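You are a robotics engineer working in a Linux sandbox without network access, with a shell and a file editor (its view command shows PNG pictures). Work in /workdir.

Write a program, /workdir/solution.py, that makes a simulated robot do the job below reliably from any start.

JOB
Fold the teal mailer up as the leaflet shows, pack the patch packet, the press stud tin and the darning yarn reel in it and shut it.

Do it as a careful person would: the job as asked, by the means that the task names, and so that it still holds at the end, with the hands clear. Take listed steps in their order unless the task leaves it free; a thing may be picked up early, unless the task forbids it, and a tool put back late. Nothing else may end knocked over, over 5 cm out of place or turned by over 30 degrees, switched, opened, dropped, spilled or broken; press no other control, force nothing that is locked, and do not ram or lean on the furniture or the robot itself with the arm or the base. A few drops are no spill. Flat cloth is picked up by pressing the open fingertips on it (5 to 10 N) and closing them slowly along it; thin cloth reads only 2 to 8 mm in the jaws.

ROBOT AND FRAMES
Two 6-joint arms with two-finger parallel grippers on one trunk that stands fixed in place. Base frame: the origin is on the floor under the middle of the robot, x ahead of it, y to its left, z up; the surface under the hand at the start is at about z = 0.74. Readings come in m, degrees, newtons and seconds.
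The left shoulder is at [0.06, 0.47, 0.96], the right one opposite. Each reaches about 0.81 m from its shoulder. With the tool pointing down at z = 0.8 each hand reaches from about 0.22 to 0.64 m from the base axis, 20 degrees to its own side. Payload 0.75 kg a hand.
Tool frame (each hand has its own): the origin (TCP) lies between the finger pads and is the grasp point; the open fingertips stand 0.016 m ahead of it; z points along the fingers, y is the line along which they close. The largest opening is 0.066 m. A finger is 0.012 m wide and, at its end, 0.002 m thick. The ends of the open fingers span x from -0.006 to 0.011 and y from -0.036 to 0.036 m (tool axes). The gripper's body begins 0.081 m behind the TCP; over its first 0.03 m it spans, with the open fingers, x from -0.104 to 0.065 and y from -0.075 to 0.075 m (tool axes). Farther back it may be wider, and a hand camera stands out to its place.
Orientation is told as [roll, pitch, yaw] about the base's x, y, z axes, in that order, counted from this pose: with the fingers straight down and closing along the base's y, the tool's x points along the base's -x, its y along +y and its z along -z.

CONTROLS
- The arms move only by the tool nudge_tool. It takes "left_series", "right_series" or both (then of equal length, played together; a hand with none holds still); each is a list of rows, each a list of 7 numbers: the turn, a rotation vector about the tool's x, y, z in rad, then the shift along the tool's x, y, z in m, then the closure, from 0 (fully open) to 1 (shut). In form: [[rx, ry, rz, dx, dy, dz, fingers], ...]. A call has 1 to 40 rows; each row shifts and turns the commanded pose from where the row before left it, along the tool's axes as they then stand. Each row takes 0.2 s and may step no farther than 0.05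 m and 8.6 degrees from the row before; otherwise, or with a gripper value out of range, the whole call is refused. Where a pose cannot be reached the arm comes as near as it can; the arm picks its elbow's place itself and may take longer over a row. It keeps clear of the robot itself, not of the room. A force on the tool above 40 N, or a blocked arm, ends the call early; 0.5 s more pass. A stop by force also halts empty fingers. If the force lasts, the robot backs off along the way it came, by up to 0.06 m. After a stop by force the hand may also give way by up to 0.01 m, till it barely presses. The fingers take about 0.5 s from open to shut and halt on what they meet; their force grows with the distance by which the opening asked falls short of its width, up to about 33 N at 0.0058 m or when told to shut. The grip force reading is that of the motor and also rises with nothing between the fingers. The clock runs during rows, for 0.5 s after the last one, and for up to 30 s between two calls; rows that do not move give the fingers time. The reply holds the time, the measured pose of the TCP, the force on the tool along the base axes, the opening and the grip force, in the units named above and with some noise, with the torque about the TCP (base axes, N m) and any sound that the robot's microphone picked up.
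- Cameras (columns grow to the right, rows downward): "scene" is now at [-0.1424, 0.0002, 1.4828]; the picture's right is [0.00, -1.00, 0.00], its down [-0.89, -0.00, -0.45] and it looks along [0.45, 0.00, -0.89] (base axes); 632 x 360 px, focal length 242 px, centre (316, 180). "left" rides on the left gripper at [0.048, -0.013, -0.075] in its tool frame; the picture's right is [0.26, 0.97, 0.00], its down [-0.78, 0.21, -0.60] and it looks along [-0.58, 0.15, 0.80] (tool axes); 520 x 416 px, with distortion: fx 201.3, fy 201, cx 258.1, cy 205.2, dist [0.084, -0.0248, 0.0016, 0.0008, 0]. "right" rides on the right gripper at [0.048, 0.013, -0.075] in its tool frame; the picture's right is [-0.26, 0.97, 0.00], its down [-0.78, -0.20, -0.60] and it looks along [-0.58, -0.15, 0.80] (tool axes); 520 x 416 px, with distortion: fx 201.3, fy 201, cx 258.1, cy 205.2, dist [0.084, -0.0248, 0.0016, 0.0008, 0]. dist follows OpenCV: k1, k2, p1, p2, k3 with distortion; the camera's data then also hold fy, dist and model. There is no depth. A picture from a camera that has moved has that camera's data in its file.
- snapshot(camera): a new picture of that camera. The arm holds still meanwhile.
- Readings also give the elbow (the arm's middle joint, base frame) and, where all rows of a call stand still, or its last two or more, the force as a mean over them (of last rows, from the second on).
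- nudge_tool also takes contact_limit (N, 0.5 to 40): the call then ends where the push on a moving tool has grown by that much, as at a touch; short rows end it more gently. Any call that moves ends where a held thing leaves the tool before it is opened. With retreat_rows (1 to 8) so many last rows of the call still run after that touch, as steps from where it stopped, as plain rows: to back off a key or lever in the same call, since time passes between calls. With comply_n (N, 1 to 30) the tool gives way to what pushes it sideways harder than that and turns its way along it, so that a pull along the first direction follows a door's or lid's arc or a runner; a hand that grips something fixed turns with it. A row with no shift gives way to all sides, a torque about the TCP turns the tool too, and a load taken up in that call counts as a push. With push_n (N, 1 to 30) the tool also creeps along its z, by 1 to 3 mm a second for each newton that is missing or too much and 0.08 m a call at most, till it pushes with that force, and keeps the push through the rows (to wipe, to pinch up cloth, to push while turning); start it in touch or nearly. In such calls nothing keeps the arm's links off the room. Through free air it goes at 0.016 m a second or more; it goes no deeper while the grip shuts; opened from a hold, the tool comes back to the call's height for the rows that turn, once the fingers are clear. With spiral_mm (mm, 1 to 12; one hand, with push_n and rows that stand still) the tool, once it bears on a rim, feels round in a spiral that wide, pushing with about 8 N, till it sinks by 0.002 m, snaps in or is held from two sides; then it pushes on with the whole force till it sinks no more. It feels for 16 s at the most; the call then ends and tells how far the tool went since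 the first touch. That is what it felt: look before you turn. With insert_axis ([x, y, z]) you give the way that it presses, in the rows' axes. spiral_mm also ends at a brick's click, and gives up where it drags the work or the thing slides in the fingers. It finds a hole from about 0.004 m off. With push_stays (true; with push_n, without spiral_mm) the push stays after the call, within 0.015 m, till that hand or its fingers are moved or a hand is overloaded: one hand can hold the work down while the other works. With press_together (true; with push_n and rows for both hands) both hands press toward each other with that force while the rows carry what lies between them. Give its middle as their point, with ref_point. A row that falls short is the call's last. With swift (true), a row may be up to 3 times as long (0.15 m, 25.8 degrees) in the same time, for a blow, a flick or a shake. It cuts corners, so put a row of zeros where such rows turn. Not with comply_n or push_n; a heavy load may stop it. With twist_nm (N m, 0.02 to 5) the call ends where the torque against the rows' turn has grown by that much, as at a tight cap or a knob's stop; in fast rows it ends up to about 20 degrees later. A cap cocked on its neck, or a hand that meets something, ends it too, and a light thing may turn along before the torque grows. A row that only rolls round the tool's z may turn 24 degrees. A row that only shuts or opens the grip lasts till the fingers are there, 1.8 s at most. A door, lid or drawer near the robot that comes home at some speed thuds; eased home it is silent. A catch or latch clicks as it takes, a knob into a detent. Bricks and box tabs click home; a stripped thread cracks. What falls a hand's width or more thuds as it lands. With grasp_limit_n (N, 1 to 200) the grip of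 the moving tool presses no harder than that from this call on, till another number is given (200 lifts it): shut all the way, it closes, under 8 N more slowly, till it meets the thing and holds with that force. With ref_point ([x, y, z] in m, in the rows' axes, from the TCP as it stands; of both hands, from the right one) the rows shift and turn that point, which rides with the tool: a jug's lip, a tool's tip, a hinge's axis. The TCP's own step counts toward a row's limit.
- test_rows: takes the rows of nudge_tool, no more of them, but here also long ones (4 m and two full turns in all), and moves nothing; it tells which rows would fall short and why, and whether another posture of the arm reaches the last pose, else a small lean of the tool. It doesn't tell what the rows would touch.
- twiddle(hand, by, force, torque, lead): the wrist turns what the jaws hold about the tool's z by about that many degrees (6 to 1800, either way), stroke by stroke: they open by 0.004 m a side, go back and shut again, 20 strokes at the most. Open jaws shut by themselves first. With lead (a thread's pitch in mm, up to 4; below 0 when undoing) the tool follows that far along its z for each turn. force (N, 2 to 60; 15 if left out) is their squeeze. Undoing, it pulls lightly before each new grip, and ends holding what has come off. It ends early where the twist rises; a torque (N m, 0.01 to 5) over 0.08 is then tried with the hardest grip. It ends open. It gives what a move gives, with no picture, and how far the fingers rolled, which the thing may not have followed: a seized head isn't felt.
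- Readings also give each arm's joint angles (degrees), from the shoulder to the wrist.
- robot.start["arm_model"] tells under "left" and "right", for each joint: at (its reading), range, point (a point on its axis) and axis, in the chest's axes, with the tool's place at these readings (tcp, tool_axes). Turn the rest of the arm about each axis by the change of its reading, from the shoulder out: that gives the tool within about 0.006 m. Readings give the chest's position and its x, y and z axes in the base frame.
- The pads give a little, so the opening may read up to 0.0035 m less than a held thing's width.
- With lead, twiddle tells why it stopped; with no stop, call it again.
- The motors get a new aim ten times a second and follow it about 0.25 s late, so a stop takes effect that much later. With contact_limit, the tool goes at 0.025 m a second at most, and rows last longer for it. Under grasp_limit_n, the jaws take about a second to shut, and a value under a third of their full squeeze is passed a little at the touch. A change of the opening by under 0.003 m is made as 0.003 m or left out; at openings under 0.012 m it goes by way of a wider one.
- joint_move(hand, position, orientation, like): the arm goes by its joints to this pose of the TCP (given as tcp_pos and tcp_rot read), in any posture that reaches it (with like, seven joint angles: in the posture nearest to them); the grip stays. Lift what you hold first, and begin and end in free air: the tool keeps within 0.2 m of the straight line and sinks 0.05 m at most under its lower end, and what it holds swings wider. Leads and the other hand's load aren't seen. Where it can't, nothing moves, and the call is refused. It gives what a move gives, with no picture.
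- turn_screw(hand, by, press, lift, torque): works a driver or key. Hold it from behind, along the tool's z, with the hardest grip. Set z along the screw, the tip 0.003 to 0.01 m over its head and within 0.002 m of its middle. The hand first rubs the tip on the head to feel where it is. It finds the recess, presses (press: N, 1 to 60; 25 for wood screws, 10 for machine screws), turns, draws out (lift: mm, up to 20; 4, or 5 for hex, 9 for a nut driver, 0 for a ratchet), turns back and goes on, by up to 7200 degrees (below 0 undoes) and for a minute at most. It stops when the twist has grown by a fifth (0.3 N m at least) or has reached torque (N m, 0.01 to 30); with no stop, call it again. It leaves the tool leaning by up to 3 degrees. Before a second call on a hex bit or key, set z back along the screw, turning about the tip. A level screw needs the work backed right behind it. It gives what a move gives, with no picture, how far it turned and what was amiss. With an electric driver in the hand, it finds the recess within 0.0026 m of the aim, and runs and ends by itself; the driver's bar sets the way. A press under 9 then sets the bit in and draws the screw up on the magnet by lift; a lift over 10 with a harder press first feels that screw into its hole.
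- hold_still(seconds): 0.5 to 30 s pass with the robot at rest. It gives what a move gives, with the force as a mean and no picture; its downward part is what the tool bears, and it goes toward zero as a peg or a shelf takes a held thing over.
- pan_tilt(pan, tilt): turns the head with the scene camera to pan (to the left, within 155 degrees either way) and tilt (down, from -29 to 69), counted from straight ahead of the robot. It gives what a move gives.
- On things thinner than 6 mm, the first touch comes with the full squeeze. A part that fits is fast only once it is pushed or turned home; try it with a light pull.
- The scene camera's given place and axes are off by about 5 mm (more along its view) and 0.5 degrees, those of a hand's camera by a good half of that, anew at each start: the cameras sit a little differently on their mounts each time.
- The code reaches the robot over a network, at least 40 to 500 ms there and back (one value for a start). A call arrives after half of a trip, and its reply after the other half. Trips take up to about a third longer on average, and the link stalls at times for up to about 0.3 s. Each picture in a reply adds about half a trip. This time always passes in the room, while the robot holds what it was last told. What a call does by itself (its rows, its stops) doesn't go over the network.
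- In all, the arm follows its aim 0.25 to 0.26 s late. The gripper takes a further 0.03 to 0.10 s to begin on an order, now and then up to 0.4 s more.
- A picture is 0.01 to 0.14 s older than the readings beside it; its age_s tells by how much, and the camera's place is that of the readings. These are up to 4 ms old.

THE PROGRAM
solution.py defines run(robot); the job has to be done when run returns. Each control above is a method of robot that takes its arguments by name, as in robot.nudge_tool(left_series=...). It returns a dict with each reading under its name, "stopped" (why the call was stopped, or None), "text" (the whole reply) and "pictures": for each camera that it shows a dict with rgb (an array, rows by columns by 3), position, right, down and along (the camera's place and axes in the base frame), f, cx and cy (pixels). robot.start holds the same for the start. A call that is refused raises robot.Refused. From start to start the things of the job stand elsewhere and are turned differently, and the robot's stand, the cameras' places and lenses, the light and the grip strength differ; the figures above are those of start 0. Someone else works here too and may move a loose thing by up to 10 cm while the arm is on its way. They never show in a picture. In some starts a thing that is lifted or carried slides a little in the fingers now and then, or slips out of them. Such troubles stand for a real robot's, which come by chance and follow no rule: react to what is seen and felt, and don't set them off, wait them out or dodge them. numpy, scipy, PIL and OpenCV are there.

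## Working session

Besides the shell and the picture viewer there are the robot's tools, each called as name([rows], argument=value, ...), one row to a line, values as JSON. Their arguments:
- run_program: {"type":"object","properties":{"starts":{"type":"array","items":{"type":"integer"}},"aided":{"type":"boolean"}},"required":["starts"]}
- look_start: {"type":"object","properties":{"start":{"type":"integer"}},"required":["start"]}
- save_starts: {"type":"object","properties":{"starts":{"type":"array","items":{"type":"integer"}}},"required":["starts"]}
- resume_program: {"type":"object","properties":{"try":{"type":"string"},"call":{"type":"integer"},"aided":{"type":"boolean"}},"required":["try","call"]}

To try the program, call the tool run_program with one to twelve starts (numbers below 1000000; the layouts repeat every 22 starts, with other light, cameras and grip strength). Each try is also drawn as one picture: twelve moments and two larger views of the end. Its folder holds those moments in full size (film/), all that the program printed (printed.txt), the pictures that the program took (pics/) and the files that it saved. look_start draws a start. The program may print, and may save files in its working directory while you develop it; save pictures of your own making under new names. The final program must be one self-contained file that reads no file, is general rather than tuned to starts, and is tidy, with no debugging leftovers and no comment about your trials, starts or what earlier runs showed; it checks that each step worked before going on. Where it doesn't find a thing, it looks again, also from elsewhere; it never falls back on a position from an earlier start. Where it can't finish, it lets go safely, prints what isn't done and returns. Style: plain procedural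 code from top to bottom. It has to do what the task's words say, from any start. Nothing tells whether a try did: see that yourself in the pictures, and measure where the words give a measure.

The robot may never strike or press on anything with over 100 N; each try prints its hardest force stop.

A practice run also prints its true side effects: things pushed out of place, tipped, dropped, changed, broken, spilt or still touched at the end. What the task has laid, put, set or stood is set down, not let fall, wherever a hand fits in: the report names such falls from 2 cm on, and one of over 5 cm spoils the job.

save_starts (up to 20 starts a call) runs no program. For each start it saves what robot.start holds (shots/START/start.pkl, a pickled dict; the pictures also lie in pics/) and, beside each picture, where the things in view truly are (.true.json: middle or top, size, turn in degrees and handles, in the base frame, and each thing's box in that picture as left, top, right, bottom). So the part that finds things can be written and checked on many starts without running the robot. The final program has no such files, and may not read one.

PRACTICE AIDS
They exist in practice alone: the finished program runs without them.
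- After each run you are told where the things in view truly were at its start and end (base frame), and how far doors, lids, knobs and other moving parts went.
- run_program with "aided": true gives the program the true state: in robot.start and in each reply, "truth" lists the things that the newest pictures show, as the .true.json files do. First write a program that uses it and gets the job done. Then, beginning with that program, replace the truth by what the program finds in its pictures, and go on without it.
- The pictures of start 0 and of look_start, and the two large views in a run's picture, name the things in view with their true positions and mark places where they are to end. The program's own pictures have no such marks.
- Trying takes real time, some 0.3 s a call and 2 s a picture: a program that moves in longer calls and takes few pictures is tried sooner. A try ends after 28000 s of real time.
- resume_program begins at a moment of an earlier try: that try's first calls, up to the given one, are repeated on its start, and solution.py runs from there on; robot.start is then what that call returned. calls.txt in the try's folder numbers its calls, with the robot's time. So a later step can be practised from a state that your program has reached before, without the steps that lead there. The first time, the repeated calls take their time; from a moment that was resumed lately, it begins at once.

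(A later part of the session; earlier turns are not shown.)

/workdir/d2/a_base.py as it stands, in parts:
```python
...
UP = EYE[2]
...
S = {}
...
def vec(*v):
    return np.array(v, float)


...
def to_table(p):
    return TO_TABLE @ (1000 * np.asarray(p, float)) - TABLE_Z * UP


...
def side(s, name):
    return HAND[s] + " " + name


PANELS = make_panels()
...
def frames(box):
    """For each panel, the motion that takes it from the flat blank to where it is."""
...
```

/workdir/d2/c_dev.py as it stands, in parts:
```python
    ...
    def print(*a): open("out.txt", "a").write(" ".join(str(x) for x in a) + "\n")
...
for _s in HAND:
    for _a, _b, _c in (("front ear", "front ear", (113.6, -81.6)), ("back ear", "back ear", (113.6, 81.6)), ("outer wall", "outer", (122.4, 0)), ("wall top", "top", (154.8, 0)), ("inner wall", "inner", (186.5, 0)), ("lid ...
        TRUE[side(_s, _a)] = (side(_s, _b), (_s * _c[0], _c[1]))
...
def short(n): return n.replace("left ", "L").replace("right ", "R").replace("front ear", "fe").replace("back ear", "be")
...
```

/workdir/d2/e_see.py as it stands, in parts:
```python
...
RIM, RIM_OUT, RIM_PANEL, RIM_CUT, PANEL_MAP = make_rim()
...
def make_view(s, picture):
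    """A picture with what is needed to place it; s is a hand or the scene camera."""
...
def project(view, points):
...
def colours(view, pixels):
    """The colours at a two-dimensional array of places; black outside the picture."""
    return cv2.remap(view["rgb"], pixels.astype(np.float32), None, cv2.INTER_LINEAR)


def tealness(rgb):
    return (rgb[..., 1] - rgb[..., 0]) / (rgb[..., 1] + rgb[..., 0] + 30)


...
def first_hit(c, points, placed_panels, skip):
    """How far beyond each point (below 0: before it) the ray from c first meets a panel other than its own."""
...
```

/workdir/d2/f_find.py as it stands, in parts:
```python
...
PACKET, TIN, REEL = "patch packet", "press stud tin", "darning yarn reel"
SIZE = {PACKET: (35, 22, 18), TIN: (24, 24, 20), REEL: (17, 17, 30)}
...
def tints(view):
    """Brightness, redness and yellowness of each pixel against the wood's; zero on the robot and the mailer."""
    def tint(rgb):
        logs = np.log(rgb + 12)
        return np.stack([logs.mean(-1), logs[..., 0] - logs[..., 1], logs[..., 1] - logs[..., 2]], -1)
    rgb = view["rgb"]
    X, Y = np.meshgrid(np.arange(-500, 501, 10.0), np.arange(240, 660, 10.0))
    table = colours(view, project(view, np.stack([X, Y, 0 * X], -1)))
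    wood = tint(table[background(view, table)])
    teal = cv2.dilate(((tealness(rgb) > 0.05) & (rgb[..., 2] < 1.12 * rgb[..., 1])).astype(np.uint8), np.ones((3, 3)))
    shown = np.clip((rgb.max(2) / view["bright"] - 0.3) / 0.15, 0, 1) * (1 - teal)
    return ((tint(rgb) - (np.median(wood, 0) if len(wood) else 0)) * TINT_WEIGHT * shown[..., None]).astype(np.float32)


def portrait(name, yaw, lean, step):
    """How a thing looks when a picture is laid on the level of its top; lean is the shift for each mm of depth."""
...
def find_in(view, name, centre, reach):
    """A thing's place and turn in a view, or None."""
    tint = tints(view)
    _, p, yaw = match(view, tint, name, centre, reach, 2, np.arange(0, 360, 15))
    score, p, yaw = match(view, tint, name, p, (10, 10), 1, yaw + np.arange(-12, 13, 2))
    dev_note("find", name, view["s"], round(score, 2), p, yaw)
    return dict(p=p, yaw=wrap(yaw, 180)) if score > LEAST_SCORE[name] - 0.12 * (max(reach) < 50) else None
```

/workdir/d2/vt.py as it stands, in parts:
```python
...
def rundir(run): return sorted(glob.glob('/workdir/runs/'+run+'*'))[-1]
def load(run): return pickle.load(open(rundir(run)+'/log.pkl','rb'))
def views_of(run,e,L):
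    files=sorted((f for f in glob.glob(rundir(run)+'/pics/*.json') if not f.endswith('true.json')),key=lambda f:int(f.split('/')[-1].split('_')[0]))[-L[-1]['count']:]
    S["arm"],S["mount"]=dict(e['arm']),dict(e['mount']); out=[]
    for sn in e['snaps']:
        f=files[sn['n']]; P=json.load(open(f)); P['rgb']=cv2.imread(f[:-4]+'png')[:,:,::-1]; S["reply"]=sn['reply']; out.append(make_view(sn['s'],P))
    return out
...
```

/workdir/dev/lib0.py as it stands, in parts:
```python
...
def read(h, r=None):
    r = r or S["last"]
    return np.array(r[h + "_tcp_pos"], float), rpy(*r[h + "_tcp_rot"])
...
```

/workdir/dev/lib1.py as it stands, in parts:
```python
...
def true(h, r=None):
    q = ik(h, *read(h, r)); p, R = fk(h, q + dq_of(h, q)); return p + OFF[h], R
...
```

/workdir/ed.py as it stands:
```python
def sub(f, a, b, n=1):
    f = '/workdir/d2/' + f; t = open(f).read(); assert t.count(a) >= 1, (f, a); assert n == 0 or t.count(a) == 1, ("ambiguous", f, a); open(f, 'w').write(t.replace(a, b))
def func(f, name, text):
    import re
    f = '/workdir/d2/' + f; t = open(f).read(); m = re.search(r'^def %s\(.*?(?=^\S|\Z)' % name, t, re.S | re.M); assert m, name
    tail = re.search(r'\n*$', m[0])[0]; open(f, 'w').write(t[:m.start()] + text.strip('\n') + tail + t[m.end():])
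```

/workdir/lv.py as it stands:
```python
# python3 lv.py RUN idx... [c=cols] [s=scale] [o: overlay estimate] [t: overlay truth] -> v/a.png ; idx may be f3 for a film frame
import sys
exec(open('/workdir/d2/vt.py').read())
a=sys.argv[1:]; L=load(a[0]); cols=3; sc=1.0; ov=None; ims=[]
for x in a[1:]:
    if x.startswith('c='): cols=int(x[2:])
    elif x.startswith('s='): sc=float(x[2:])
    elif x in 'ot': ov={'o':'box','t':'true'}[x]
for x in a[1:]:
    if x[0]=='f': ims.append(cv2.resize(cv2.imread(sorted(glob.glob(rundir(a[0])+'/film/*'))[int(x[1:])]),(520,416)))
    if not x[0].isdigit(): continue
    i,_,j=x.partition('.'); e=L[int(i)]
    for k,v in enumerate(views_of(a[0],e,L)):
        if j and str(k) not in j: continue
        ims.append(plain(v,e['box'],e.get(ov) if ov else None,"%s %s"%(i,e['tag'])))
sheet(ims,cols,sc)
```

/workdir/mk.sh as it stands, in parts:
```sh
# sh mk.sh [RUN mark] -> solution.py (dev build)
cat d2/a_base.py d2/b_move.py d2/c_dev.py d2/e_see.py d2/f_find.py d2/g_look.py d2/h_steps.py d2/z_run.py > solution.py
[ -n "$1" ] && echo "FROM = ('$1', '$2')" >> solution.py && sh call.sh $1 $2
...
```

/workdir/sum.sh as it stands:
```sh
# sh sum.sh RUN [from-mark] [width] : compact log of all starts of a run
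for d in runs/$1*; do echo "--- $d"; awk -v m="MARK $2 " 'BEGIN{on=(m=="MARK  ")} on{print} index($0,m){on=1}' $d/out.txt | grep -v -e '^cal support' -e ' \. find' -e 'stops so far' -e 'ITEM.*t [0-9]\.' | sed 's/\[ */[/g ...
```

```bash
cd /workdir && sh sum.sh 043 "" 230
```

```text
--- runs/043_start13
 true [87.8 388.2 -0.4] -26.1 gauge [-6.9 2.2 0.4] 0.33
== MARK cal t 80.3
 patch packet gap 42.8 yaw 156.0
#1 (pick_up) t95 p [81 390.3 -0.4] r [0 0 -25.8] 
 ITEM patch packet [-322.5 317.9 9 ] -24.0 0 t 99.7
#2 (set_down) t99 p [80.9 390.3 -0.4] r [0 0 -25.7] 
== MARK room t 103.8
#3 slide_to t103 p [80.9 390.4 -0.4] r [0 0 -25.7] ERR [0.1 0 0.4] [0 0.1 0 ] n 280
#4 slide_to t108 p [81 390.3 -0.4] r [0 0 -25.8] ERR [0 0.4 0.4] [-0.2 0.1 0 ] n 533
#5 slide_to t121 p [15.9 301.8 0.4] r [0.2 0 -2 ] ERR [0.2 0 -0.4] [-0.2 0 0 ] n 267
 tips [array([-159.6, 53.4, 0.4]), array([137.7, 58.5, 0 ])] [array([-2., 0., 0]), array([5., 2., 0])]
#6 slide_to t124 p [5.9 293.7 0.5] r [0.1 0 0.3] ERR [0.5 0 -0.5] [-0.1 0 0 ] n 270
 tips [array([-162 , 53.5, -0.2]), array([137.7, 59 , -0.3])] [array([-1., -1., 0]), array([7., 4., 0])]
#7 slide_to t128 p [-2.5 289.8 0.5] r [0.1 0 -0.2] ERR [0.3 0.2 -0.5] [-0.1 0 0 ] n 258
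 tips [array([-157.6, 53.6, -0.4]), array([137.5, 58.7, 0 ])] [array([-0., -2., 0]), array([4., 2., 0])]
#8 slide_to t132 p [-2.9 289.7 0.6] r [0 0 -0.2] ERR [0.1 -0.3 -0.5] [0 0.1 0.1] n 219
#9 take_by_lid t143 p [-2.9 282.5 29.1] r [27.2 0.2 -0.2] front=-3 ERR [-0.1 -0.4 1.3] [-0.4 -0.3 -0.2] front+3 n 226
#10 pinch<take_by_lid t145 p [-2.9 282.4 29.3] r [27.3 0.2 -0.1] front=-3 ERR [-0.3 -0.5 1.4] [-0.3 -0.6 -0.4] front+3 n 220
#11 pinch<take_by_lid t150 p [-2.8 282.3 29.1] r [27.1 0.2 -0.2] front=-4 ERR [-0.1 -0.4 1.7] [-0.8 -0.3 -0.2] front+3 n 210
== MARK lid t 158.3
#12 pinch<take_by_front t166 p [-30.2 340 193 ] r [-23.1 0.5 0 ] ERR [0 0.3 -0.2] [0 0 0.1] n 227
#13 pinch<take_by_front t168 p [-30.2 339.8 192.7] r [-23.2 0.4 0 ] ERR [0.2 0.2 -0.3] [0.1 0.2 0 ] n 228
#14 pinch<take_by_front t173 p [-30.3 339.3 191.8] r [-23 0.7 0 ] lid=-2 ERR [-0.3 0.4 -0.5] [0.2 0 0 ] n 206
== MARK both t 173.2
#15 (raise_walls) t181 p [-3.5 372.4 108.8] r [-50.5 -0.6 1.6] front=6 back=137 lid=14 Lbe=-2 Rbe=-2 | L dp [0 2 1] dr [0 -1 0] err [-4 5 -1] F [5 14 -8] | R dp [0 1 0] dr [-1 1 -1] err [-2 0 0] F [11 -7 1]
#16 (raise_walls) t182 p [-4.7 369.7 107.5] r [-51.9 -1 2.2] front=6 back=139 lid=13 Lbe=-6 Rbe=-6 | L dp [0 2 1] dr [0 -1 0] err [-6 8 0] F [3 15 -8] | R dp [0 1 0] dr [0 1 -1] err [-3 -1 0] F [10 -6 2]
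#17 (raise_walls) t184 p [-2.1 366.2 105.3] r [-52.8 -0.5 2.6] front=5 back=141 lid=13 Lbe=-10 Rbe=-10 | L dp [0 2 1] dr [-1 -2 1] err [-3 2 -2] F [2 14 -11] | R dp [0 1 0] dr [0 2 -2] err [0 -4 -3] F [-11 2 1]
#18 (raise_walls) t185 p [-0.1 369.2 107.8] r [-52.2 -0.4 2.6] front=5 back=143 lid=12 Lbe=-14 Rbe=-14 | L dp [0 2 2] dr [-1 -2 1] err [0 2 0] F [-9 -2 0] | R dp [0 1 0] dr [0 2 -3] err [2 -1 -1] F [5 -6 -1]
#19 (raise_walls) t190 p [0 370 109.1] r [-54.1 -0.1 2.4] front=4 back=145 lid=12 Lbe=-19 Rbe=-19 | L dp [0 2 2] dr [-1 -2 1] err [0 2 1] F [-8 1 -1] | R dp [0 1 0] dr [0 2 -3] err [3 1 2] F [3 -4 0]
#20 raise_walls t196 p [-1.8 377.6 6.1] r [-2.9 1.9 1 ] front=84 back=88 lid=-4 Lbe=-6 Rbe=-6 Router=2 ERR [0.1 1 0.7] [1.5 -0.9 -0.7] lid-4 n 279
#21 raise_walls t201 p [0 378.8 1.6] r [0 0.6 0.3] front=91 back=84 lid=-4? Lbe=-6 Rbe=-6 ERR [0 1.2 0.8] [-0.4 -0.2 -0.3] n 301
== MARK walls t 201.5
#22 square_up<run t203 p [1.5 378.7 0.1] r [0.7 0.1 0.4] front=90 back=84 lid=-4? Lbe=-6 Rbe=-6 ERR [0 0.3 0.6] [-1.7 0 0.1] n 250
== MARK sq1 t 203.5
#23 (fold_ear) t214 p [1.9 378.7 0.1] r [0.2 0 -0.1] front=90 back=87 Lbe=166 Rbe=-6? | R dp [-1 0 1] dr [-1 0 0] err [1 1 -1] F [0 3 7]
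#24 fold_ear t217 p [0.9 377.1 0.2] r [0 0.1 0.9] front=90 back=85 Lbe=96 Rbe=-6 ERR [0.3 0.1 0.7] [-0.1 -0.2 -0.1] n 353
#25 (fold_ear) t229 p [2.2 378.7 0.2] r [0.2 0.1 -0.5] front=90 back=83 Lfe=166 Lbe=96 Rbe=-6 | R dp [-1 0 0] dr [-1 0 0] err [1 0 -1] F [0 1 6]
#26 fold_ear t231 p [2.2 378.7 0.2] r [0.1 0.1 -0.6] front=90 back=83 Lfe=96 Lbe=96? Rbe=-6 ERR [0.5 0.2 0.7] [-1 0 0.2] Lfe-3 n 366
== MARK lears t 231.8
#27 pinch<swap t235 p [2.2 378.7 0.2] r [0.1 0.1 -0.5] front=90 back=83 Lfe=96 Lbe=96 Rbe=-6 ERR [0.6 0.2 0.6] [-0.7 -0.1 0 ] Lfe-3 n 329
#28 pinch<swap t239 p [2.3 378.9 0.2] r [0.1 0 -0.7] front=90 back=83 Lfe=96 Lbe=96 Rbe=-6 ERR [0 0.1 0.6] [-0.8 0.1 0.2] Lfe-3 n 215
#29 square_up<swap t246 p [1 377.6 0.3] r [0 0.1 -0.6] front=89 back=82 Lfe=96 Lbe=96 Rbe=-6? ERR [-0.2 -0.2 1.3] [-0.7 0.1 0.2] Lfe-3 n 252
== MARK swap1 t 246.9
#30 (fold_ear) t259 p [0.2 377.8 0.2] r [0.2 0 0 ] front=90 back=91 Lfe=96 Lbe=96 Rbe=165 | L dp [0 -1 0] dr [-1 0 0] err [0 -1 0] F [-2 -2 8]
#31 fold_ear t262 p [1.6 377 0.2] r [0.1 0 -1 ] front=90 back=85 Lfe=96 Lbe=96 Rbe=95 Rwing=2 ERR [0 0.2 0.8] [0 0 -0.1] Lbe+3 n 338
#32 (fold_ear) t274 p [-0.1 378.7 0.2] r [0.1 0 0.3] front=90 back=84 Lfe=96 Rfe=164 Lbe=96 Rbe=95 Rwing=2 | L dp [0 -1 0] dr [-1 0 0] err [0 0 0] F [-2 -1 7]
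#33 fold_ear t276 p [0 378.7 0.2] r [0.1 0 0.3] front=90 back=84 Lfe=96 Rfe=95 Lbe=96 Rbe=95 Rwing=2 ERR [-0.3 0.2 1 ] [-0.9 -0.1 -0.3] n 319
== MARK rears t 276.7
#34 square_up<run t278 p [-1.2 378.1 0.6] r [0 -0.1 0.6] front=90 back=83 Lfe=96 Rfe=95 Lbe=96 Rbe=95 Rwing=2 ERR [0 0 0.8] [-0.9 0.2 0.1] n 234
== MARK sq2 t 278.7
#35 (roll_wall) t285 p [-4.7 376.3 20.5] r [-1.1 -11.8 0 ] front=88 back=83 Lfe=96 Rfe=95 Lbe=96 Rbe=95 Rwing=2? Louter=12 | L dp [0 -2 0] dr [-1 0 -2] err [-1 -2 -1] F [1 1 4]
#36 (roll_wall) t292 p [-0.6 379.3 0.3] r [0.1 0 1.2] front=89 back=83 Lfe=96 Rfe=92 Lbe=96 Rbe=89 Router=88 Rtop=86 Rinner=65 | L dp [0 -1 0] dr [-1 1 0] err [1 0 -1] F [-6 -5 5]
 gap 8.4
#37 (roll_wall) t296 p [4.3 377.6 2.5] r [0.4 -1.3 -0.1] front=89 back=83 Lfe=96 Rfe=90 Lbe=96 Rbe=90 Router=90 Rtop=70 Rinner=110 | L dp [0 -1 0] dr [-2 0 1] err [4 -1 0] F [-2 -4 6]
 gap 8.4 [3.7 -4.5 -6.6] [-7.4, -12.5, 15.0] 16.3
#38 (roll_wall) t298 p [3.4 377 0.4] r [0 0 -0.4] front=89 back=83 Lfe=96 Rfe=90 Lbe=96 Rbe=90 Router=90 Rtop=70 Rinner=110 | L dp [0 -1 0] dr [-1 0 0] err [4 -1 -1] F [-2 -2 3]
#39 roll_wall t302 p [3.4 377.4 0.2] r [0 0 -0.4] front=89 back=83 Lfe=96 Rfe=90 Lbe=96 Rbe=90 Router=90 Rtop=72 Rinner=106 ERR [-0.9 0.3 1.3] [-0.5 0.6 0.4] Rfe+3 Rbe+3 Rtop+8 Rinner-6 n 255
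 >> heard: click, click
#40 (lock_wall) t306 p [3.4 377.6 0.2] r [0.1 0.1 -0.2] front=89 back=87 Lfe=96 Rfe=90 Lbe=96 Rbe=90? Router=90 Rtop=91 Rinner=89 | L dp [0 -1 0] dr [-1 0 0] err [4 -1 -1] F [-1 -1 4]
 click True
#41 lock_wall t308 p [3.6 377.7 0 ] r [0.3 -0.1 -0.1] front=89 back=88 Lfe=96 Lbe=96 Rtop=91 Rinner=88 ERR [-0.4 -0.2 2 ] [-0.5 0.4 0 ] Lbe+4 Rtop-7 Rinner+7 n 290
== MARK rwall t 308.4
#42 pinch<swap t313 p [3.6 377.7 0.1] r [0.4 0 -0.2] front=89 back=88 Lfe=96 Lbe=96 Rtop=91 Rinner=88 ERR [-0.1 0 2 ] [-0.2 0.3 0 ] Lbe+4 Rtop-7 Rinner+7 n 208
#43 pinch<swap t317 p [3.7 377.7 0.1] r [0.3 -0.1 -0.2] front=89 back=88 Lfe=96 Lbe=96 Rtop=91 Rinner=88 ERR [-0.6 -0.2 1.7] [-0.6 0.5 0 ] Lbe+4 Rtop-7 Rinner+7 n 152
#44 square_up<swap t324 p [-0.9 379.1 0.1] r [0.3 0 -0.5] front=89 back=88 Lfe=87 Lbe=96 Rtop=91 Rinner=88? ERR [-0.6 -0.4 1.5] [-1.4 0.4 0.3] Lfe+9 Lbe+4 Rtop-7 n 202
== MARK swap2 t 324.5
#45 (roll_wall) t331 p [1.4 378.7 23.1] r [0.3 14.4 -0.5] front=89 back=88 Lfe=87 Lbe=96 Rtop=91 Rinner=88? | R dp [0 -2 0] dr [-2 0 0] err [0 -1 0] F [-4 1 6]
#46 (roll_wall) t338 p [-1.2 380.7 0.3] r [0.1 0.1 -0.9] front=89 back=88 Lfe=94 Lbe=94 Louter=90 Rtop=91 Rinner=88? | R dp [0 -2 0] dr [-1 -1 1] err [-1 1 0] F [6 -5 7]
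 gap 8.6
#47 (roll_wall) t341 p [-4.4 379.7 2.1] r [0.3 1 -0.2] front=89 back=88 Lfe=90 Lbe=90 Louter=90 Rtop=91 Rinner=88? | R dp [0 -2 0] dr [-1 0 0] err [-3 0 1] F [4 -3 5]
 >> heard: click, click
 gap 8.8 [-2.4 -4.4 -4.9] [-7.0, 11.7, 14.0] 13.2
#48 (roll_wall) t344 p [-3.7 379.4 0.4] r [0.1 0 0.2] front=89 back=88 Lfe=90 Lbe=90 Louter=90 Rtop=92 Rinner=88? | R dp [0 -2 0] dr [-1 0 1] err [-2 0 0] F [2 -1 4]
#49 roll_wall t347 p [-3.7 380.1 0.5] r [0 0.1 0 ] front=89 back=89 Lfe=90 Lbe=90 Louter=90 Ltop=80 Rtop=92 Linner=99 Rinner=88 ERR [-0.3 0.4 0.6] [-0.5 0.1 0 ] Lfe+6 Lbe+11 Rtop-8 Rinner+7 n 229
#50 (lock_wall) t352 p [-3.8 380.1 0.2] r [0 0 0] front=89 back=89 Lfe=89 Lbe=90? Louter=89 Ltop=86 Rtop=92 Linner=93 Rinner=88 | R dp [0 -2 0] dr [-1 0 1] err [-3 1 0] F [1 -2 5]
 click False
#51 lock_wall t354 p [-4.3 380.1 0.3] r [-0.1 0.2 0 ] front=89 back=89 Rtop=92 Rinner=88 ERR [0.5 0.2 1.8] [-0.1 0 0 ] Ltop-3 Rtop-8 Rinner+7 n 260
== MARK lwall t 354.4
#52 put_down t363 p [0.8 378.5 0.2] r [0.2 0 0.6] front=89 back=89 Rtop=92 Rinner=88 ERR [-0.1 2.4 -0.2] [-0.2 0 0.1] Ltop-3 Rtop-8 Rinner+7 n 222
== MARK tray t 363.1
 patch packet gap 42.8 yaw 156.0
#53 (pick_up) t376 p [0.9 378.4 0.2] r [0.1 0 0.5] front=89 back=89 Rtop=92 Rinner=88 
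 ITEM patch packet [-188.7 362.6 86 ] -179.0 0 t 383.4
#54 pack t383 p [0.8 378.4 0.2] r [0.1 0.1 0.6] front=89 back=89 Rtop=92 Rinner=88 ERR [0.8 1.2 0 ] [-0.3 -0.2 0 ] Ltop-3 Rtop-8 Rinner+7 n 273
 ITEM patch packet [-37.9 389.5 13 ] -180.0 1 t 388.6
#55 (set_down) t388 p [-0.1 377.9 0.1] r [0.1 0.1 0.2] front=89 back=89 Rtop=92 Rinner=88 
 ITEM patch packet [-40.9 388.5 12 ] 180.0 0 t 393.7
#56 pack t393 p [-5.6 375.7 0.1] r [0.4 0 -1.7] front=89 back=89 Rtop=92 Rinner=88? ERR [0.7 1.8 0.1] [-0.4 0.2 0.1] Ltop-3 Rtop-8 n 281
== MARK packet t 393.7
 press stud tin gap 47.2 yaw -45.0
#57 (pick_up) t407 p [-5.6 375.8 0.1] r [0.4 0 -1.7] front=89 back=89 Rtop=92 Rinner=88 
 ITEM press stud tin [185.3 350.8 82 ] -48.0 1 t 412.6
#58 pack t412 p [-5.7 375.6 0.3] r [0 0.1 -1.7] front=89 back=89 Rtop=92 Rinner=88 ERR [-0.5 1.6 -0.2] [-0.2 0.2 0 ] Ltop-3 Rtop-8 Rinner+7 n 275
 ITEM press stud tin [32.1 394.9 13 ] -48.0 0 t 417.9
#59 (set_down) t417 p [-3.4 375.3 0.1] r [0.3 0 -1.3] front=89 back=89 Rtop=92 Rinner=88 
 ITEM press stud tin [35.1 393.9 13 ] -48.0 0 t 424.4
#60 pack t424 p [0.5 373.7 0 ] r [0.6 0 -0.1] front=89 back=89 Rtop=92 Rinner=88 ERR [-0.4 2.2 0.1] [-0.5 -0.1 -0.2] Ltop-3 Rtop-8 Rinner+7 n 290
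== MARK tin t 424.4
TROUBLE reel the darning yarn reel could not be picked up
#61 (run) t495 p [0.5 373.7 0 ] r [0.6 0.1 0 ] front=89 back=89 Rtop=92 Rinner=88 
== MARK trouble t 495.3
--- runs/043_start4
 true [39.5 355.5 -0.4] 33.0 gauge [-2.7 -3.5 0.4] 0.04
== MARK cal t 75.7
 patch packet gap 43.0 yaw 161.0
#1 (pick_up) t89 p [36.8 352 -0.4] r [0 0 33] 
 ITEM patch packet [-322.7 385.2 9 ] -19.0 0 t 92.8
#2 (set_down) t92 p [36.8 352 -0.4] r [0 0 33] 
 press stud tin gap 47.0 yaw -120.0
#3 (pick_up) t105 p [36.7 352 -0.4] r [0 0 33.1] 
 ITEM press stud tin [302.4 298.7 10 ] -54.0 1 t 108.8
#4 (set_down) t108 p [36.7 352 -0.4] r [0 0 33.1] 
== MARK room t 113.2
#5 slide_to t113 p [36.8 352 -0.4] r [0 0 33.1] ERR [0.1 -0.1 0.5] [-0.1 0.1 0 ] n 249
#6 slide_to t118 p [36.7 352 -0.4] r [0 0 33.1] ERR [0.1 0.2 0.3] [-0.1 0 0 ] n 470
 >> stopped in row 7 (left hand): the force on the tool passed its limit at 40 N (the readings are from after the stop); the commanded pose is now the measured one
TROUBLE lid a move was cut short
#7 (run) t125 p [36.7 352 -0.4] r [0 0 33.1] 
== MARK trouble t 125.6
--- runs/043_start6
 true [21.7 371.2 -0.4] -1.7 gauge [-0.2 -1.2 0.4] -0.05
== MARK cal t 75.1
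== MARK room t 75.1
#1 slide_to t75 p [21.4 370 -0.4] r [0 0 -1.8] ERR [0.2 -0.1 0.4] [0 0.1 0.1] n 282
#2 slide_to t82 p [21.4 370 -0.4] r [0 0 -1.8] ERR [0.3 0.2 0.4] [-0.1 0 0 ] n 544
#3 slide_to t91 p [6.3 297 0.5] r [0.4 0 -0.8] ERR [0.3 0.7 -0.6] [-0.5 0 0 ] n 267
 tips [array([-153.9, 55.5, -0.3]), array([141.6, 58.9, 0.4])] [array([-2., -1., 0]), array([2., -1., 0])]
#4 slide_to t95 p [3.9 293.1 0.5] r [0.1 0 0.2] ERR [0.3 0.6 -0.5] [-0.2 0 -0.1] n 264
 tips [array([-155.3, 55.5, -0.2]), array([141.7, 59.4, 0.1])] [array([-1., -0., 0]), array([5., 1., 0])]
#5 slide_to t98 p [2.1 291.8 0.5] r [0.3 -0.1 0.6] ERR [0.4 0.6 -0.5] [-0.4 0.1 0 ] n 272
 tips [array([-155.8, 55.4, -0.1]), array([143.3, 59.8, -0.1])] [array([-0., -1., 0]), array([8., 4., 0])]
#6 slide_to t102 p [1.9 291.7 0.6] r [0 0 0.7] ERR [0.1 0.1 -0.6] [-0.1 0.1 0 ] n 217
#7 take_by_lid t111 p [1.5 282.5 34 ] r [29.7 -0.2 0.4] front=-3 ERR [0.2 -0.1 0.6] [-0.2 -0.4 -0.3] n 225
#8 pinch<take_by_lid t112 p [1.5 282.4 34.2] r [29.9 -0.1 0.4] front=-3 ERR [0.2 -0.4 1.2] [-0.7 -0.3 -0.2] n 228
#9 pinch<take_by_lid t117 p [1.5 282.5 34.1] r [29.4 -0.2 0.4] front=-4 ERR [0.3 -0.2 0.7] [-0.7 -0.4 -0.3] front+4 n 204
== MARK lid t 125.0
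#10 pinch<take_by_front t133 p [-32.7 340.8 192.6] r [-23.2 0.9 -0.1] ERR [0.5 -0.1 0.5] [0.2 0.2 0 ] n 215
#11 pinch<take_by_front t134 p [-32.7 340.7 192.5] r [-23.3 1 -0.2] ERR [0.7 0.2 -0.2] [0.2 0.2 0.1] n 230
#12 pinch<take_by_front t139 p [-33 339.9 191.2] r [-22.9 1.3 -0.3] lid=-2 ERR [0.4 0.4 -0.1] [0.1 0.1 0.1] n 206
== MARK both t 139.1
#13 (raise_walls) t146 p [-3.7 372.3 108.9] r [-50.1 -0.5 1.8] front=7 back=137 lid=13 Lbe=-2 | L dp [1 -1 0] dr [0 -1 0] err [-4 7 -2] F [4 15 -8] | R dp [0 0 0] dr [-1 1 -1] err [-2 -1 1] F [9 -6 1]
#14 (raise_walls) t147 p [-4.6 370.1 108.2] r [-51 -0.9 2.7] front=7 back=139 lid=13 Lbe=-5 Rbe=-5 | L dp [1 -1 0] dr [0 -1 0] err [-5 10 -1] F [3 16 -9] | R dp [0 0 0] dr [0 2 -2] err [-2 -1 1] F [8 -7 3]
#15 (raise_walls) t149 p [-3.5 366.9 105 ] r [-51.5 -1 3.7] front=6 back=141 lid=13 Lbe=-9 Rbe=-9 | L dp [0 -1 0] dr [-1 -3 1] err [-4 2 -5] F [2 18 -11] | R dp [0 0 0] dr [0 2 -3] err [0 -3 -3] F [-5 -2 2]
#16 (raise_walls) t150 p [-3.3 368.1 106.6] r [-52.1 -0.2 3.8] front=6 back=143 lid=12 Lbe=-14 Rbe=-14 | L dp [1 -1 0] dr [-2 -3 2] err [-3 2 -3] F [-7 4 -12] | R dp [1 1 0] dr [0 2 -3] err [1 -1 -2] F [10 -8 0]
#17 (raise_walls) t155 p [-3.6 369.8 108.8] r [-52.7 0.8 3.3] front=6 back=146 lid=10 Lbe=-21 Rbe=-21 | L dp [0 -1 0] dr [-1 -2 2] err [-2 2 0] F [-5 7 -10] | R dp [1 1 0] dr [0 1 -3] err [1 0 0] F [8 -5 -1]
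#18 raise_walls t159 p [-2.9 375.1 5.5] r [-2.1 2 1.6] front=86 back=86 lid=-3 Lbe=-8 Rbe=-8 Router=2 ERR [0.7 1.8 0.3] [0.9 -1 -0.8] lid-4 n 280
#19 raise_walls t164 p [-0.4 378.1 1.5] r [0.4 0.8 0.1] front=92 back=85 lid=-3? Lbe=-8 Rbe=-8 ERR [0.4 1.5 0.6] [-0.5 -0.2 -0.4] n 298
== MARK walls t 164.7
#20 square_up<run t166 p [0.3 378.2 0.1] r [0.6 0 0.2] front=91 back=84 lid=-3? Lbe=-8 Rbe=-8 ERR [0.2 0.8 0.4] [-1.4 0.1 0 ] n 263
== MARK sq1 t 166.3
#21 (fold_ear) t176 p [0.1 378.4 0.2] r [0.2 0.1 0.1] front=91 back=86 Lbe=165 Rbe=-8 | R dp [-1 -1 1] dr [0 0 0] err [0 1 0] F [3 1 11]
#22 fold_ear t179 p [-1 376.7 0.2] r [0.1 0.1 1 ] front=91 back=84 Lbe=95 Rbe=-8 ERR [0.4 0.8 0.5] [-0.3 -0.2 0 ] n 381
#23 (fold_ear) t190 p [-0.4 377.8 0.2] r [0.3 0.1 0.3] front=91 back=83 Lfe=166 Lbe=95 Rbe=-8 | R dp [-1 -1 1] dr [0 0 0] err [-1 1 0] F [2 -1 10]
#24 fold_ear t193 p [-0.6 377.8 0.2] r [0.1 0.1 0.2] front=91 back=83 Lfe=96 Lbe=95? Rbe=-8 ERR [0.6 0.7 0.6] [-0.8 0 0 ] n 361
== MARK lears t 193.3
#25 pinch<swap t196 p [-0.5 377.9 0.1] r [0.1 0.1 0.2] front=91 back=83 Lfe=96 Lbe=95 Rbe=-8 ERR [0.7 0.6 0.6] [-0.7 0 -0.1] n 311
#26 pinch<swap t199 p [-1 377.2 0.2] r [0.1 0.1 0.7] front=91 back=83 Lfe=96 Lbe=95 Rbe=-8 ERR [0.1 0.9 0.3] [-0.5 0.1 -0.1] n 217
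#27 square_up<swap t206 p [1.1 377.9 0.6] r [-0.4 0.1 0 ] front=89 back=82 Lfe=96 Lbe=95? Rbe=-8 ERR [0.2 0.8 0.6] [-0.9 0.1 0 ] n 247
== MARK swap1 t 206.9
#28 (fold_ear) t218 p [-10.6 382.3 0.4] r [-0.3 0 7.5] front=90 back=92 lid=2 Lfe=96 Lbe=95? Rbe=111 | L dp [0 -1 0] dr [-2 6 0] err [-3 1 1] F [-1 2 -3]
#29 fold_ear t220 p [-1.9 377.9 1.2] r [-0.6 -0.4 -0.1] front=89 back=84 Lfe=96 Lbe=95 Rbe=65 ERR [0.3 0.4 0.7] [-0.1 0 -0.3] Rbe+28 n 356
#30 (fold_ear) t232 p [-2.2 379.6 1.9] r [-2.1 0.1 0.7] front=88 back=82 Lfe=96 Rfe=164 Lbe=95 Rbe=65 | L dp [0 0 1] dr [-1 0 0] err [-1 2 3] F [2 2 -3]
#31 fold_ear t234 p [-2 379.6 2.1] r [-2 -0.1 0.7] front=87 back=82 Lfe=96 Rfe=95 Lbe=95 Rbe=65 ERR [-0.4 0.4 0.9] [-0.5 0 -0.3] Rbe+28 n 325
== MARK rears t 234.5
#32 square_up<run t236 p [-1.7 380 0.1] r [0 -0.1 0.4] front=89 back=82 Lfe=96 Rfe=95 Lbe=95 Rbe=65 ERR [0.2 0.3 0.8] [-0.7 0.1 -0.1] Rbe+28 n 227
== MARK sq2 t 236.1
#33 (roll_wall) t242 p [-5.3 378.1 20.1] r [-0.3 -12.1 -0.7] front=88 back=82 Lfe=96 Rfe=95 Lbe=95 Rbe=65 Louter=12 | L dp [0 -1 1] dr [-1 -1 -2] err [-1 -2 -2] F [4 2 5]
#34 (roll_wall) t249 p [-2.8 381.2 0.1] r [0 0 1.6] front=89 back=72 Lfe=95 Rfe=95 Lbe=95 Rbe=89 Router=89 Rtop=44 Rinner=99 | L dp [0 -1 1] dr [-2 1 0] err [0 1 -1] F [-7 -6 6]
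 gap 28.0
#35 (roll_wall) t252 p [6.8 377.7 4.3] r [0.2 -2.5 -0.5] front=89 back=73 Lfe=95 Rfe=94 Lbe=95 Rbe=89 Louter=2 Router=90 Rtop=40 Rinner=113 | L dp [0 0 1] dr [-2 0 2] err [7 -2 2] F [1 -4 5]
 gap 26.0 [-1.9 -7.7 -4.9] [-5.3, -2.2, 11.2] 22.1
#36 (roll_wall) t254 p [5.9 376.5 0.7] r [-0.5 0 -1.3] front=88 back=73 Lfe=95 Rfe=93 Lbe=95 Rbe=89 Router=90 Rtop=41 Rinner=114 | L dp [0 -1 1] dr [-1 -1 0] err [6 -3 1] F [2 -1 2]
#37 roll_wall t258 p [4.2 378.8 0.5] r [0.1 -0.1 -0.7] front=88 back=74 Lfe=95 Rfe=93 Lbe=95 Rbe=74 Router=52 Rtop=31 Rinner=69 ERR [-0.3 0.6 0.7] [-0.9 0.4 0 ] Rbe+18 Router+38 Rtop+49 Rinner+31 n 204
TROUBLE rwall dev: wall sprang
#38 (run) t258 p [4.2 378.7 0.5] r [0 -0.1 -0.7] front=88 back=74 Lfe=95 Rfe=93 Lbe=95 Rbe=74? Router=52 Rtop=31 Rinner=69 | L dp [0 0 1] dr [-2 0 0] err [5 -1 -1] F [0 0 4]
== MARK trouble t 258.1
```

```bash
cd /workdir && python3 lv.py 043_start6 24 29 37 c=2 t s=1.0
```

```text
(no output)
```

View /workdir/v/a.png

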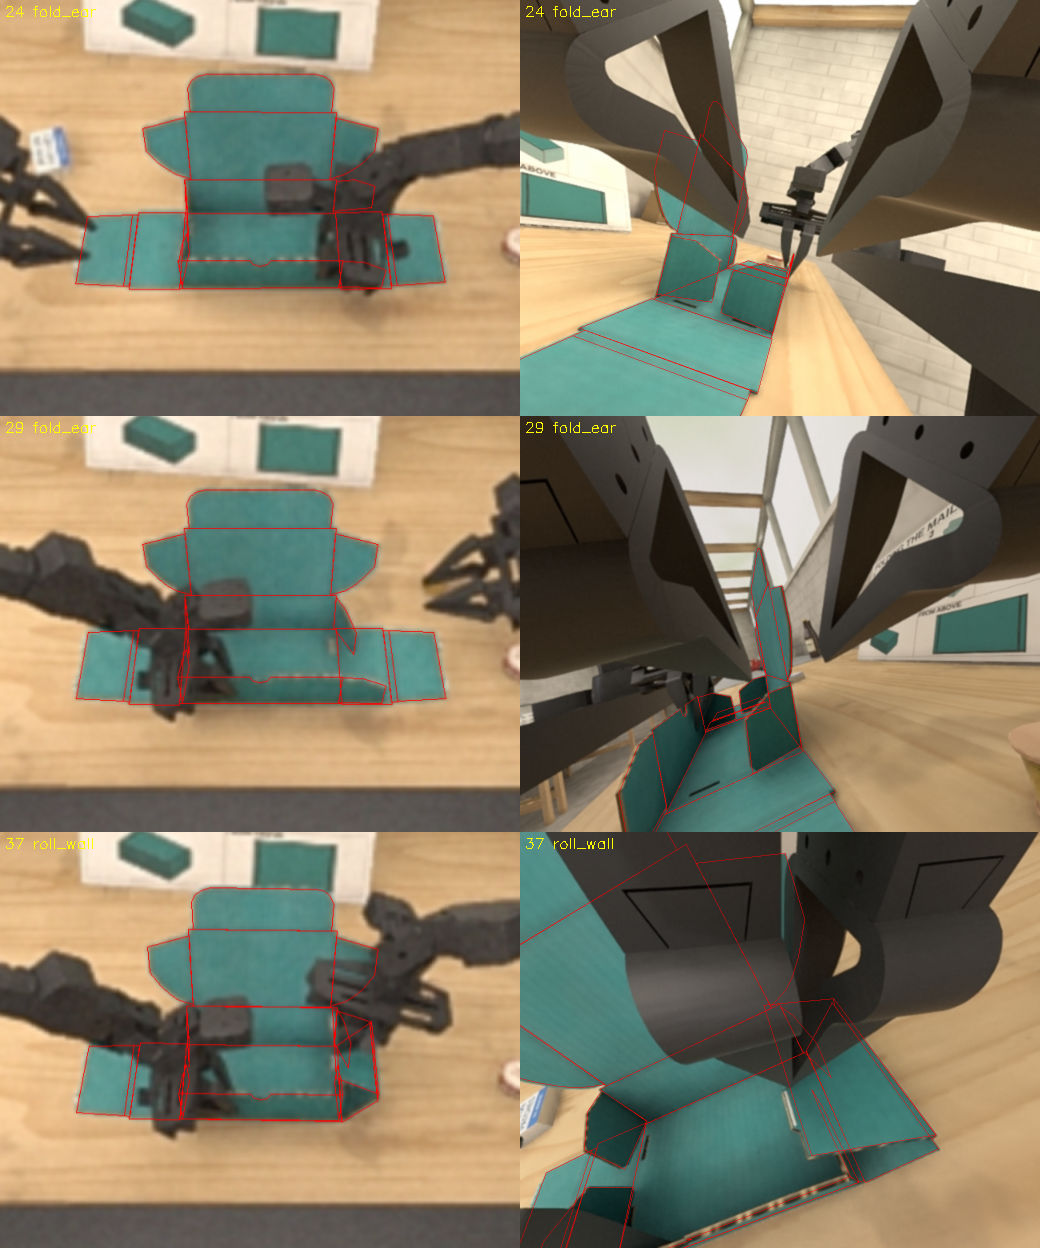

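```bash
cd /workdir && cat > /tmp/sc.py <<'EOF'
exec(open('/workdir/d2/vt.py').read())
def sharpness(view, box, name):
    panels, k = list(frames(box).values()), list(PANELS).index(name)
    (p0, R0), own = panels[k], (RIM_PANEL == k) & RIM_CUT
    points = p0 + RIM[own] @ R0.T
    pixels = project(view, points)
    along = project(view, points + np.cross(UP, RIM_OUT[own]) @ R0.T) - pixels
    normals = along[:, ::-1] * (-1, 1) / (np.linalg.norm(along, axis=1)[:, None] + 1e-9)
    rgb = colours(view, pixels[:, None] + normals[:, None] * np.arange(-4, 5)[:, None])
    logs = np.log(rgb + 15)
    steps = np.abs(logs[:, 2:] - logs[:, :-2]).max(2) * (1 - 0.08 * abs(np.arange(-3, 4)))
    shown = (first_hit(view["c"], points, panels, k) > -4) & (tealness(rgb).max(1) > 0.14) & (rgb.max(2).min(1) > 0)
    return (np.minimum(steps.max(1), 0.25) / 0.25 - 0.4)[shown].sum()
for run in ('037_start6','038_start6','039_start13','040_start6','042_start6','042_start13','043_start6','043_start13'):
    try: L=load(run)
    except Exception as e: continue
    for i,e in enumerate(L):
        if e['tag']=='fold_ear' and 'true' in e and 'guess' in e:
            V=views_of(run,e,L); s=V[1]['s']
            name=side(s,'front ear') if e['prior'][side(s,'front ear')]>50 else side(s,'back ear')
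            A=np.arange(-20,125,4); sc=np.array([sharpness(V[1],dict(e['box'],**{name:a}),name) for a in A]); j=sc.argmax()
            far=abs(A-A[j])>12
            print(run,i,short(name),'true %.0f est %.0f scan %d  %.1f second %.1f@%d'%(e['true'][name],e['box'][name],A[j],sc[j],sc[far].max(),A[far][sc[far].argmax()]))
EOF
python3 /tmp/sc.py
```

```text
038_start6 24 Lbe true 90 est 94 scan 88  14.0 second 10.7@104
038_start6 26 Lfe true 93 est 93 scan -4  14.9 second 13.1@96
038_start6 31 Rbe true 92 est 93 scan 88  14.6 second 12.6@104
043_start6 22 Lbe true 95 est 94 scan 88  13.4 second 11.3@104
043_start6 24 Lfe true 96 est 93 scan 0  15.0 second 14.1@88
043_start6 29 Rbe true 65 est 93 scan 60  15.0 second 14.5@76
043_start6 31 Rfe true 95 est 93 scan 88  14.9 second 14.8@-4
043_start13 24 Lbe true 96 est 94 scan 96  14.9 second 12.4@80
043_start13 26 Lfe true 96 est 93 scan 0  15.0 second 14.3@96
043_start13 31 Rbe true 95 est 93 scan 100  14.4 second 14.1@84
043_start13 33 Rfe true 95 est 93 scan 92  15.0 second 13.8@0
```

```bash
cd /workdir && grep find runs/043_start13/out.txt | tail -12; cat > /tmp/reel.py <<'EOF'
exec(open('/workdir/d2/vt.py').read())
def dev_note(*a): print(*a)
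run='043_start13'; L=load(run)
files=sorted((f for f in glob.glob(rundir(run)+'/pics/*.json') if not f.endswith('true.json')),key=lambda f:int(f.split('/')[-1].split('_')[0]))
print([f.split('/')[-1] for f in files[-13:]])
f=[f for f in files if 'right' in f][-1]
P=json.load(open(f)); P['rgb']=cv2.imread(f[:-4]+'png')[:,:,::-1]
v=make_view(0,P); t=tints(v)
c=vec(*map(float,sys.argv[1:3]),0)
top=c+30*UP; X,Y=np.meshgrid(*[np.arange(-56,57,1.)]*2); pts=top+np.stack([X,Y,0*X],-1)
pa=cv2.remap(t,project(v,pts).astype(np.float32),None,cv2.INTER_LINEAR); rg=colours(v,project(v,pts))
ray=v['c']-top; print(ray)
po=portrait(REEL,0,ray[:2]/ray[2],1)
sh=lambda a:np.clip(128+a*200,0,255)
im=np.hstack([rg[:,:,::-1],sh(pa),sh(po)]); cv2.imwrite('/workdir/v/a.png',cv2.resize(im,None,fx=3,fy=3).astype(np.uint8))
EOF
grep ITEM runs/043_start13/out.txt | head -3
```

```text
   . find press stud tin 1 0.68 [318. 389.   0.] 0
   . find darning yarn reel 0 0.33 [304. 311.   0.] 0
   . find darning yarn reel 1 0.81 [318. 470.   0.] 0
   . find darning yarn reel 1 0.22 [318. 470.   0.] 0
   . find darning yarn reel 0 0.86 [318. 469.   0.] 0
   . find darning yarn reel 1 0.21 [318. 470.   0.] 0
   . find darning yarn reel 0 0.86 [318. 469.   0.] 0
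   . find darning yarn reel 1 0.21 [319. 469.   0.] 0
   . find darning yarn reel 0 0.86 [318. 469.   0.] 0
   . find darning yarn reel 1 0.2 [318. 470.   0.] 0
   . find darning yarn reel 0 0.86 [318. 469.   0.] 0
   . find darning yarn reel 1 0.2 [319. 469.   0.] 0
   ITEM patch packet [-172.  320.    9.] -24.0 0 t 6.5
   ITEM press stud tin [326. 386.  10.] -91.0 0 t 6.5
   ITEM darning yarn reel [327. 466.  15.] -108.0 0 t 6.5
```

```bash
cd /workdir && python3 /tmp/reel.py 318 469
```

```text
['266_right.json', '267_scene.json', '269_right.json', '271_right.json', '273_scene.json', '275_right.json', '277_scene.json', '279_right.json', '281_scene.json', '283_right.json', '285_scene.json', '287_right.json', '289_scene.json']
[ 40.3  72.3 116.1]
```

View /workdir/v/a.png

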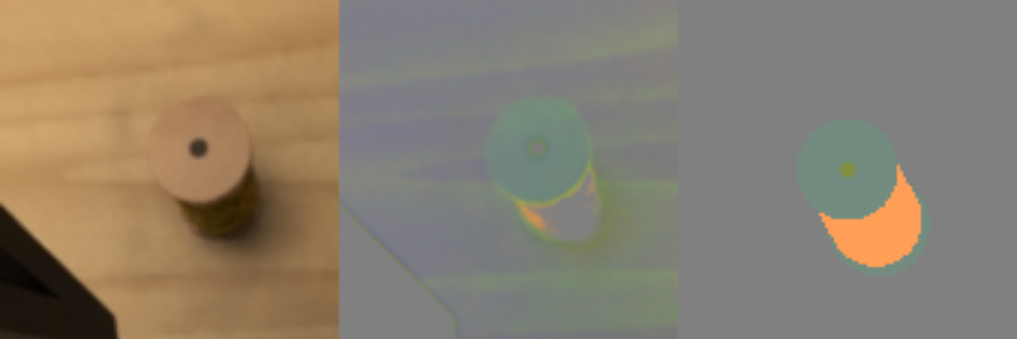

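```bash
cd /workdir && python3 - <<'EOF'
exec(open('ed.py').read())
sub('f_find.py', 'shown = np.clip((rgb.max(2) / view["bright"] - 0.3) / 0.15, 0, 1) * (1 - teal)',
 'level = np.maximum(rgb.max(2), 3 * (rgb[..., 1] - rgb[..., 2])) / view["bright"]\n    shown = np.clip((level - 0.3) / 0.15, 0, 1) * (1 - teal)')
EOF
cat >> /tmp/reel.py <<'EOF'
find_in(v,REEL,c,(30,30))
EOF
python3 /tmp/reel.py 318 469; cat d2/t2.py | head -30
```

```text
['266_right.json', '267_scene.json', '269_right.json', '271_right.json', '273_scene.json', '275_right.json', '277_scene.json', '279_right.json', '281_scene.json', '283_right.json', '285_scene.json', '287_right.json', '289_scene.json']
[ 40.3  72.3 116.1]
find darning yarn reel 0 0.61 [328. 462.   0.] 0
exec(open('/workdir/d2/q.py').read())
S["box"]=b=dict(flat_box(0,378),front=90,back=88,lid=5)
for lean,ty,roll in ((62,-0.06,0),(62,0.1,0),(62,-0.2,0),(62,-0.06,.2),(62,-0.06,-.2),(56,-0.06,0),(68,-0.06,0)):
    R=tool((sin(lean),ty,cos(lean)),(0,roll,-1))
    print(lean,ty,roll,[postures(1,finger((x,-y,33),R,o,(0,-1,0))["p"],R)[0][3:].round().astype(int) for x,y,o in ((122,84,0),(120,38,0),(58,42,15))])
```

```bash
cd /workdir && ls shots/3 shots/3/pics && cat > d2/t3.py <<'EOF'
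# regression of thing finding on the saved starts
exec(open('/workdir/d2/vt.py').read())
def dev_note(*a): S["last"]=a
for n in range(20):
    st=pickle.load(open('/workdir/shots/%d/start.pkl'%n,'rb')); S["reply"]=st; v=make_view(0,st["pictures"]["scene"])
    T=json.load(open(glob.glob('/workdir/shots/%d/pics/*scene*.true.json'%n)[0])); T=T if isinstance(T,list) else [x for x in T.values() if isinstance(x,list)][0]
    T={t['name']:t for t in T}; o=''
    for name in SIZE:
        r=find_in(v,name,vec(0,440,0),(480,220)); a=S["last"]
        o+=' | %.2f %s'%(a[3], '%3.0f'%np.linalg.norm((a[4]-to_table(T[name]['centre']))[:2]) if name in T else 'hid')
    print(n,o)
EOF
python3 d2/t3.py
```

```text
shots/3:
pics
start.pkl

shots/3/pics:
000_left.json
000_left.png
000_left.true.json
000_right.json
000_right.png
000_right.true.json
000_scene.json
000_scene.png
000_scene.true.json
0  | 0.91   5 | 0.81   6 | 0.88   6
1  | 0.92   7 | 0.81   3 | 0.88   3
2  | 0.91   7 | 0.79  13 | 0.87  14
3  | 0.93   1 | 0.80   1 | 0.87   4
4  | 0.91  11 | 0.76   8 | 0.86  10
5  | 0.92   0 | 0.77   3 | 0.86   3
6  | 0.92  15 | 0.68   6 | 0.88   8
7  | 0.73  15 | 0.82  15 | 0.91  18
8  | 0.92   8 | 0.76  14 | 0.87  15
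9  | 0.79   3 | 0.78   6 | 0.86   6
10  | 0.87   1 | 0.79   6 | 0.85   5
11  | 0.90  15 | 0.79  10 | 0.87  11
12  | 0.86   4 | 0.71   4 | 0.84   6
13  | 0.92  17 | 0.76  16 | 0.87  18
14  | 0.84   4 | 0.56   5 | 0.83   3
15  | 0.91   9 | 0.73   8 | 0.83   9
16  | 0.90   3 | 0.72   3 | 0.82   2
17  | 0.92   2 | 0.83   3 | 0.85   3
18  | 0.91   8 | 0.69   6 | 0.87   8
19  | 0.92  20 | 0.79  15 | 0.88  15
```

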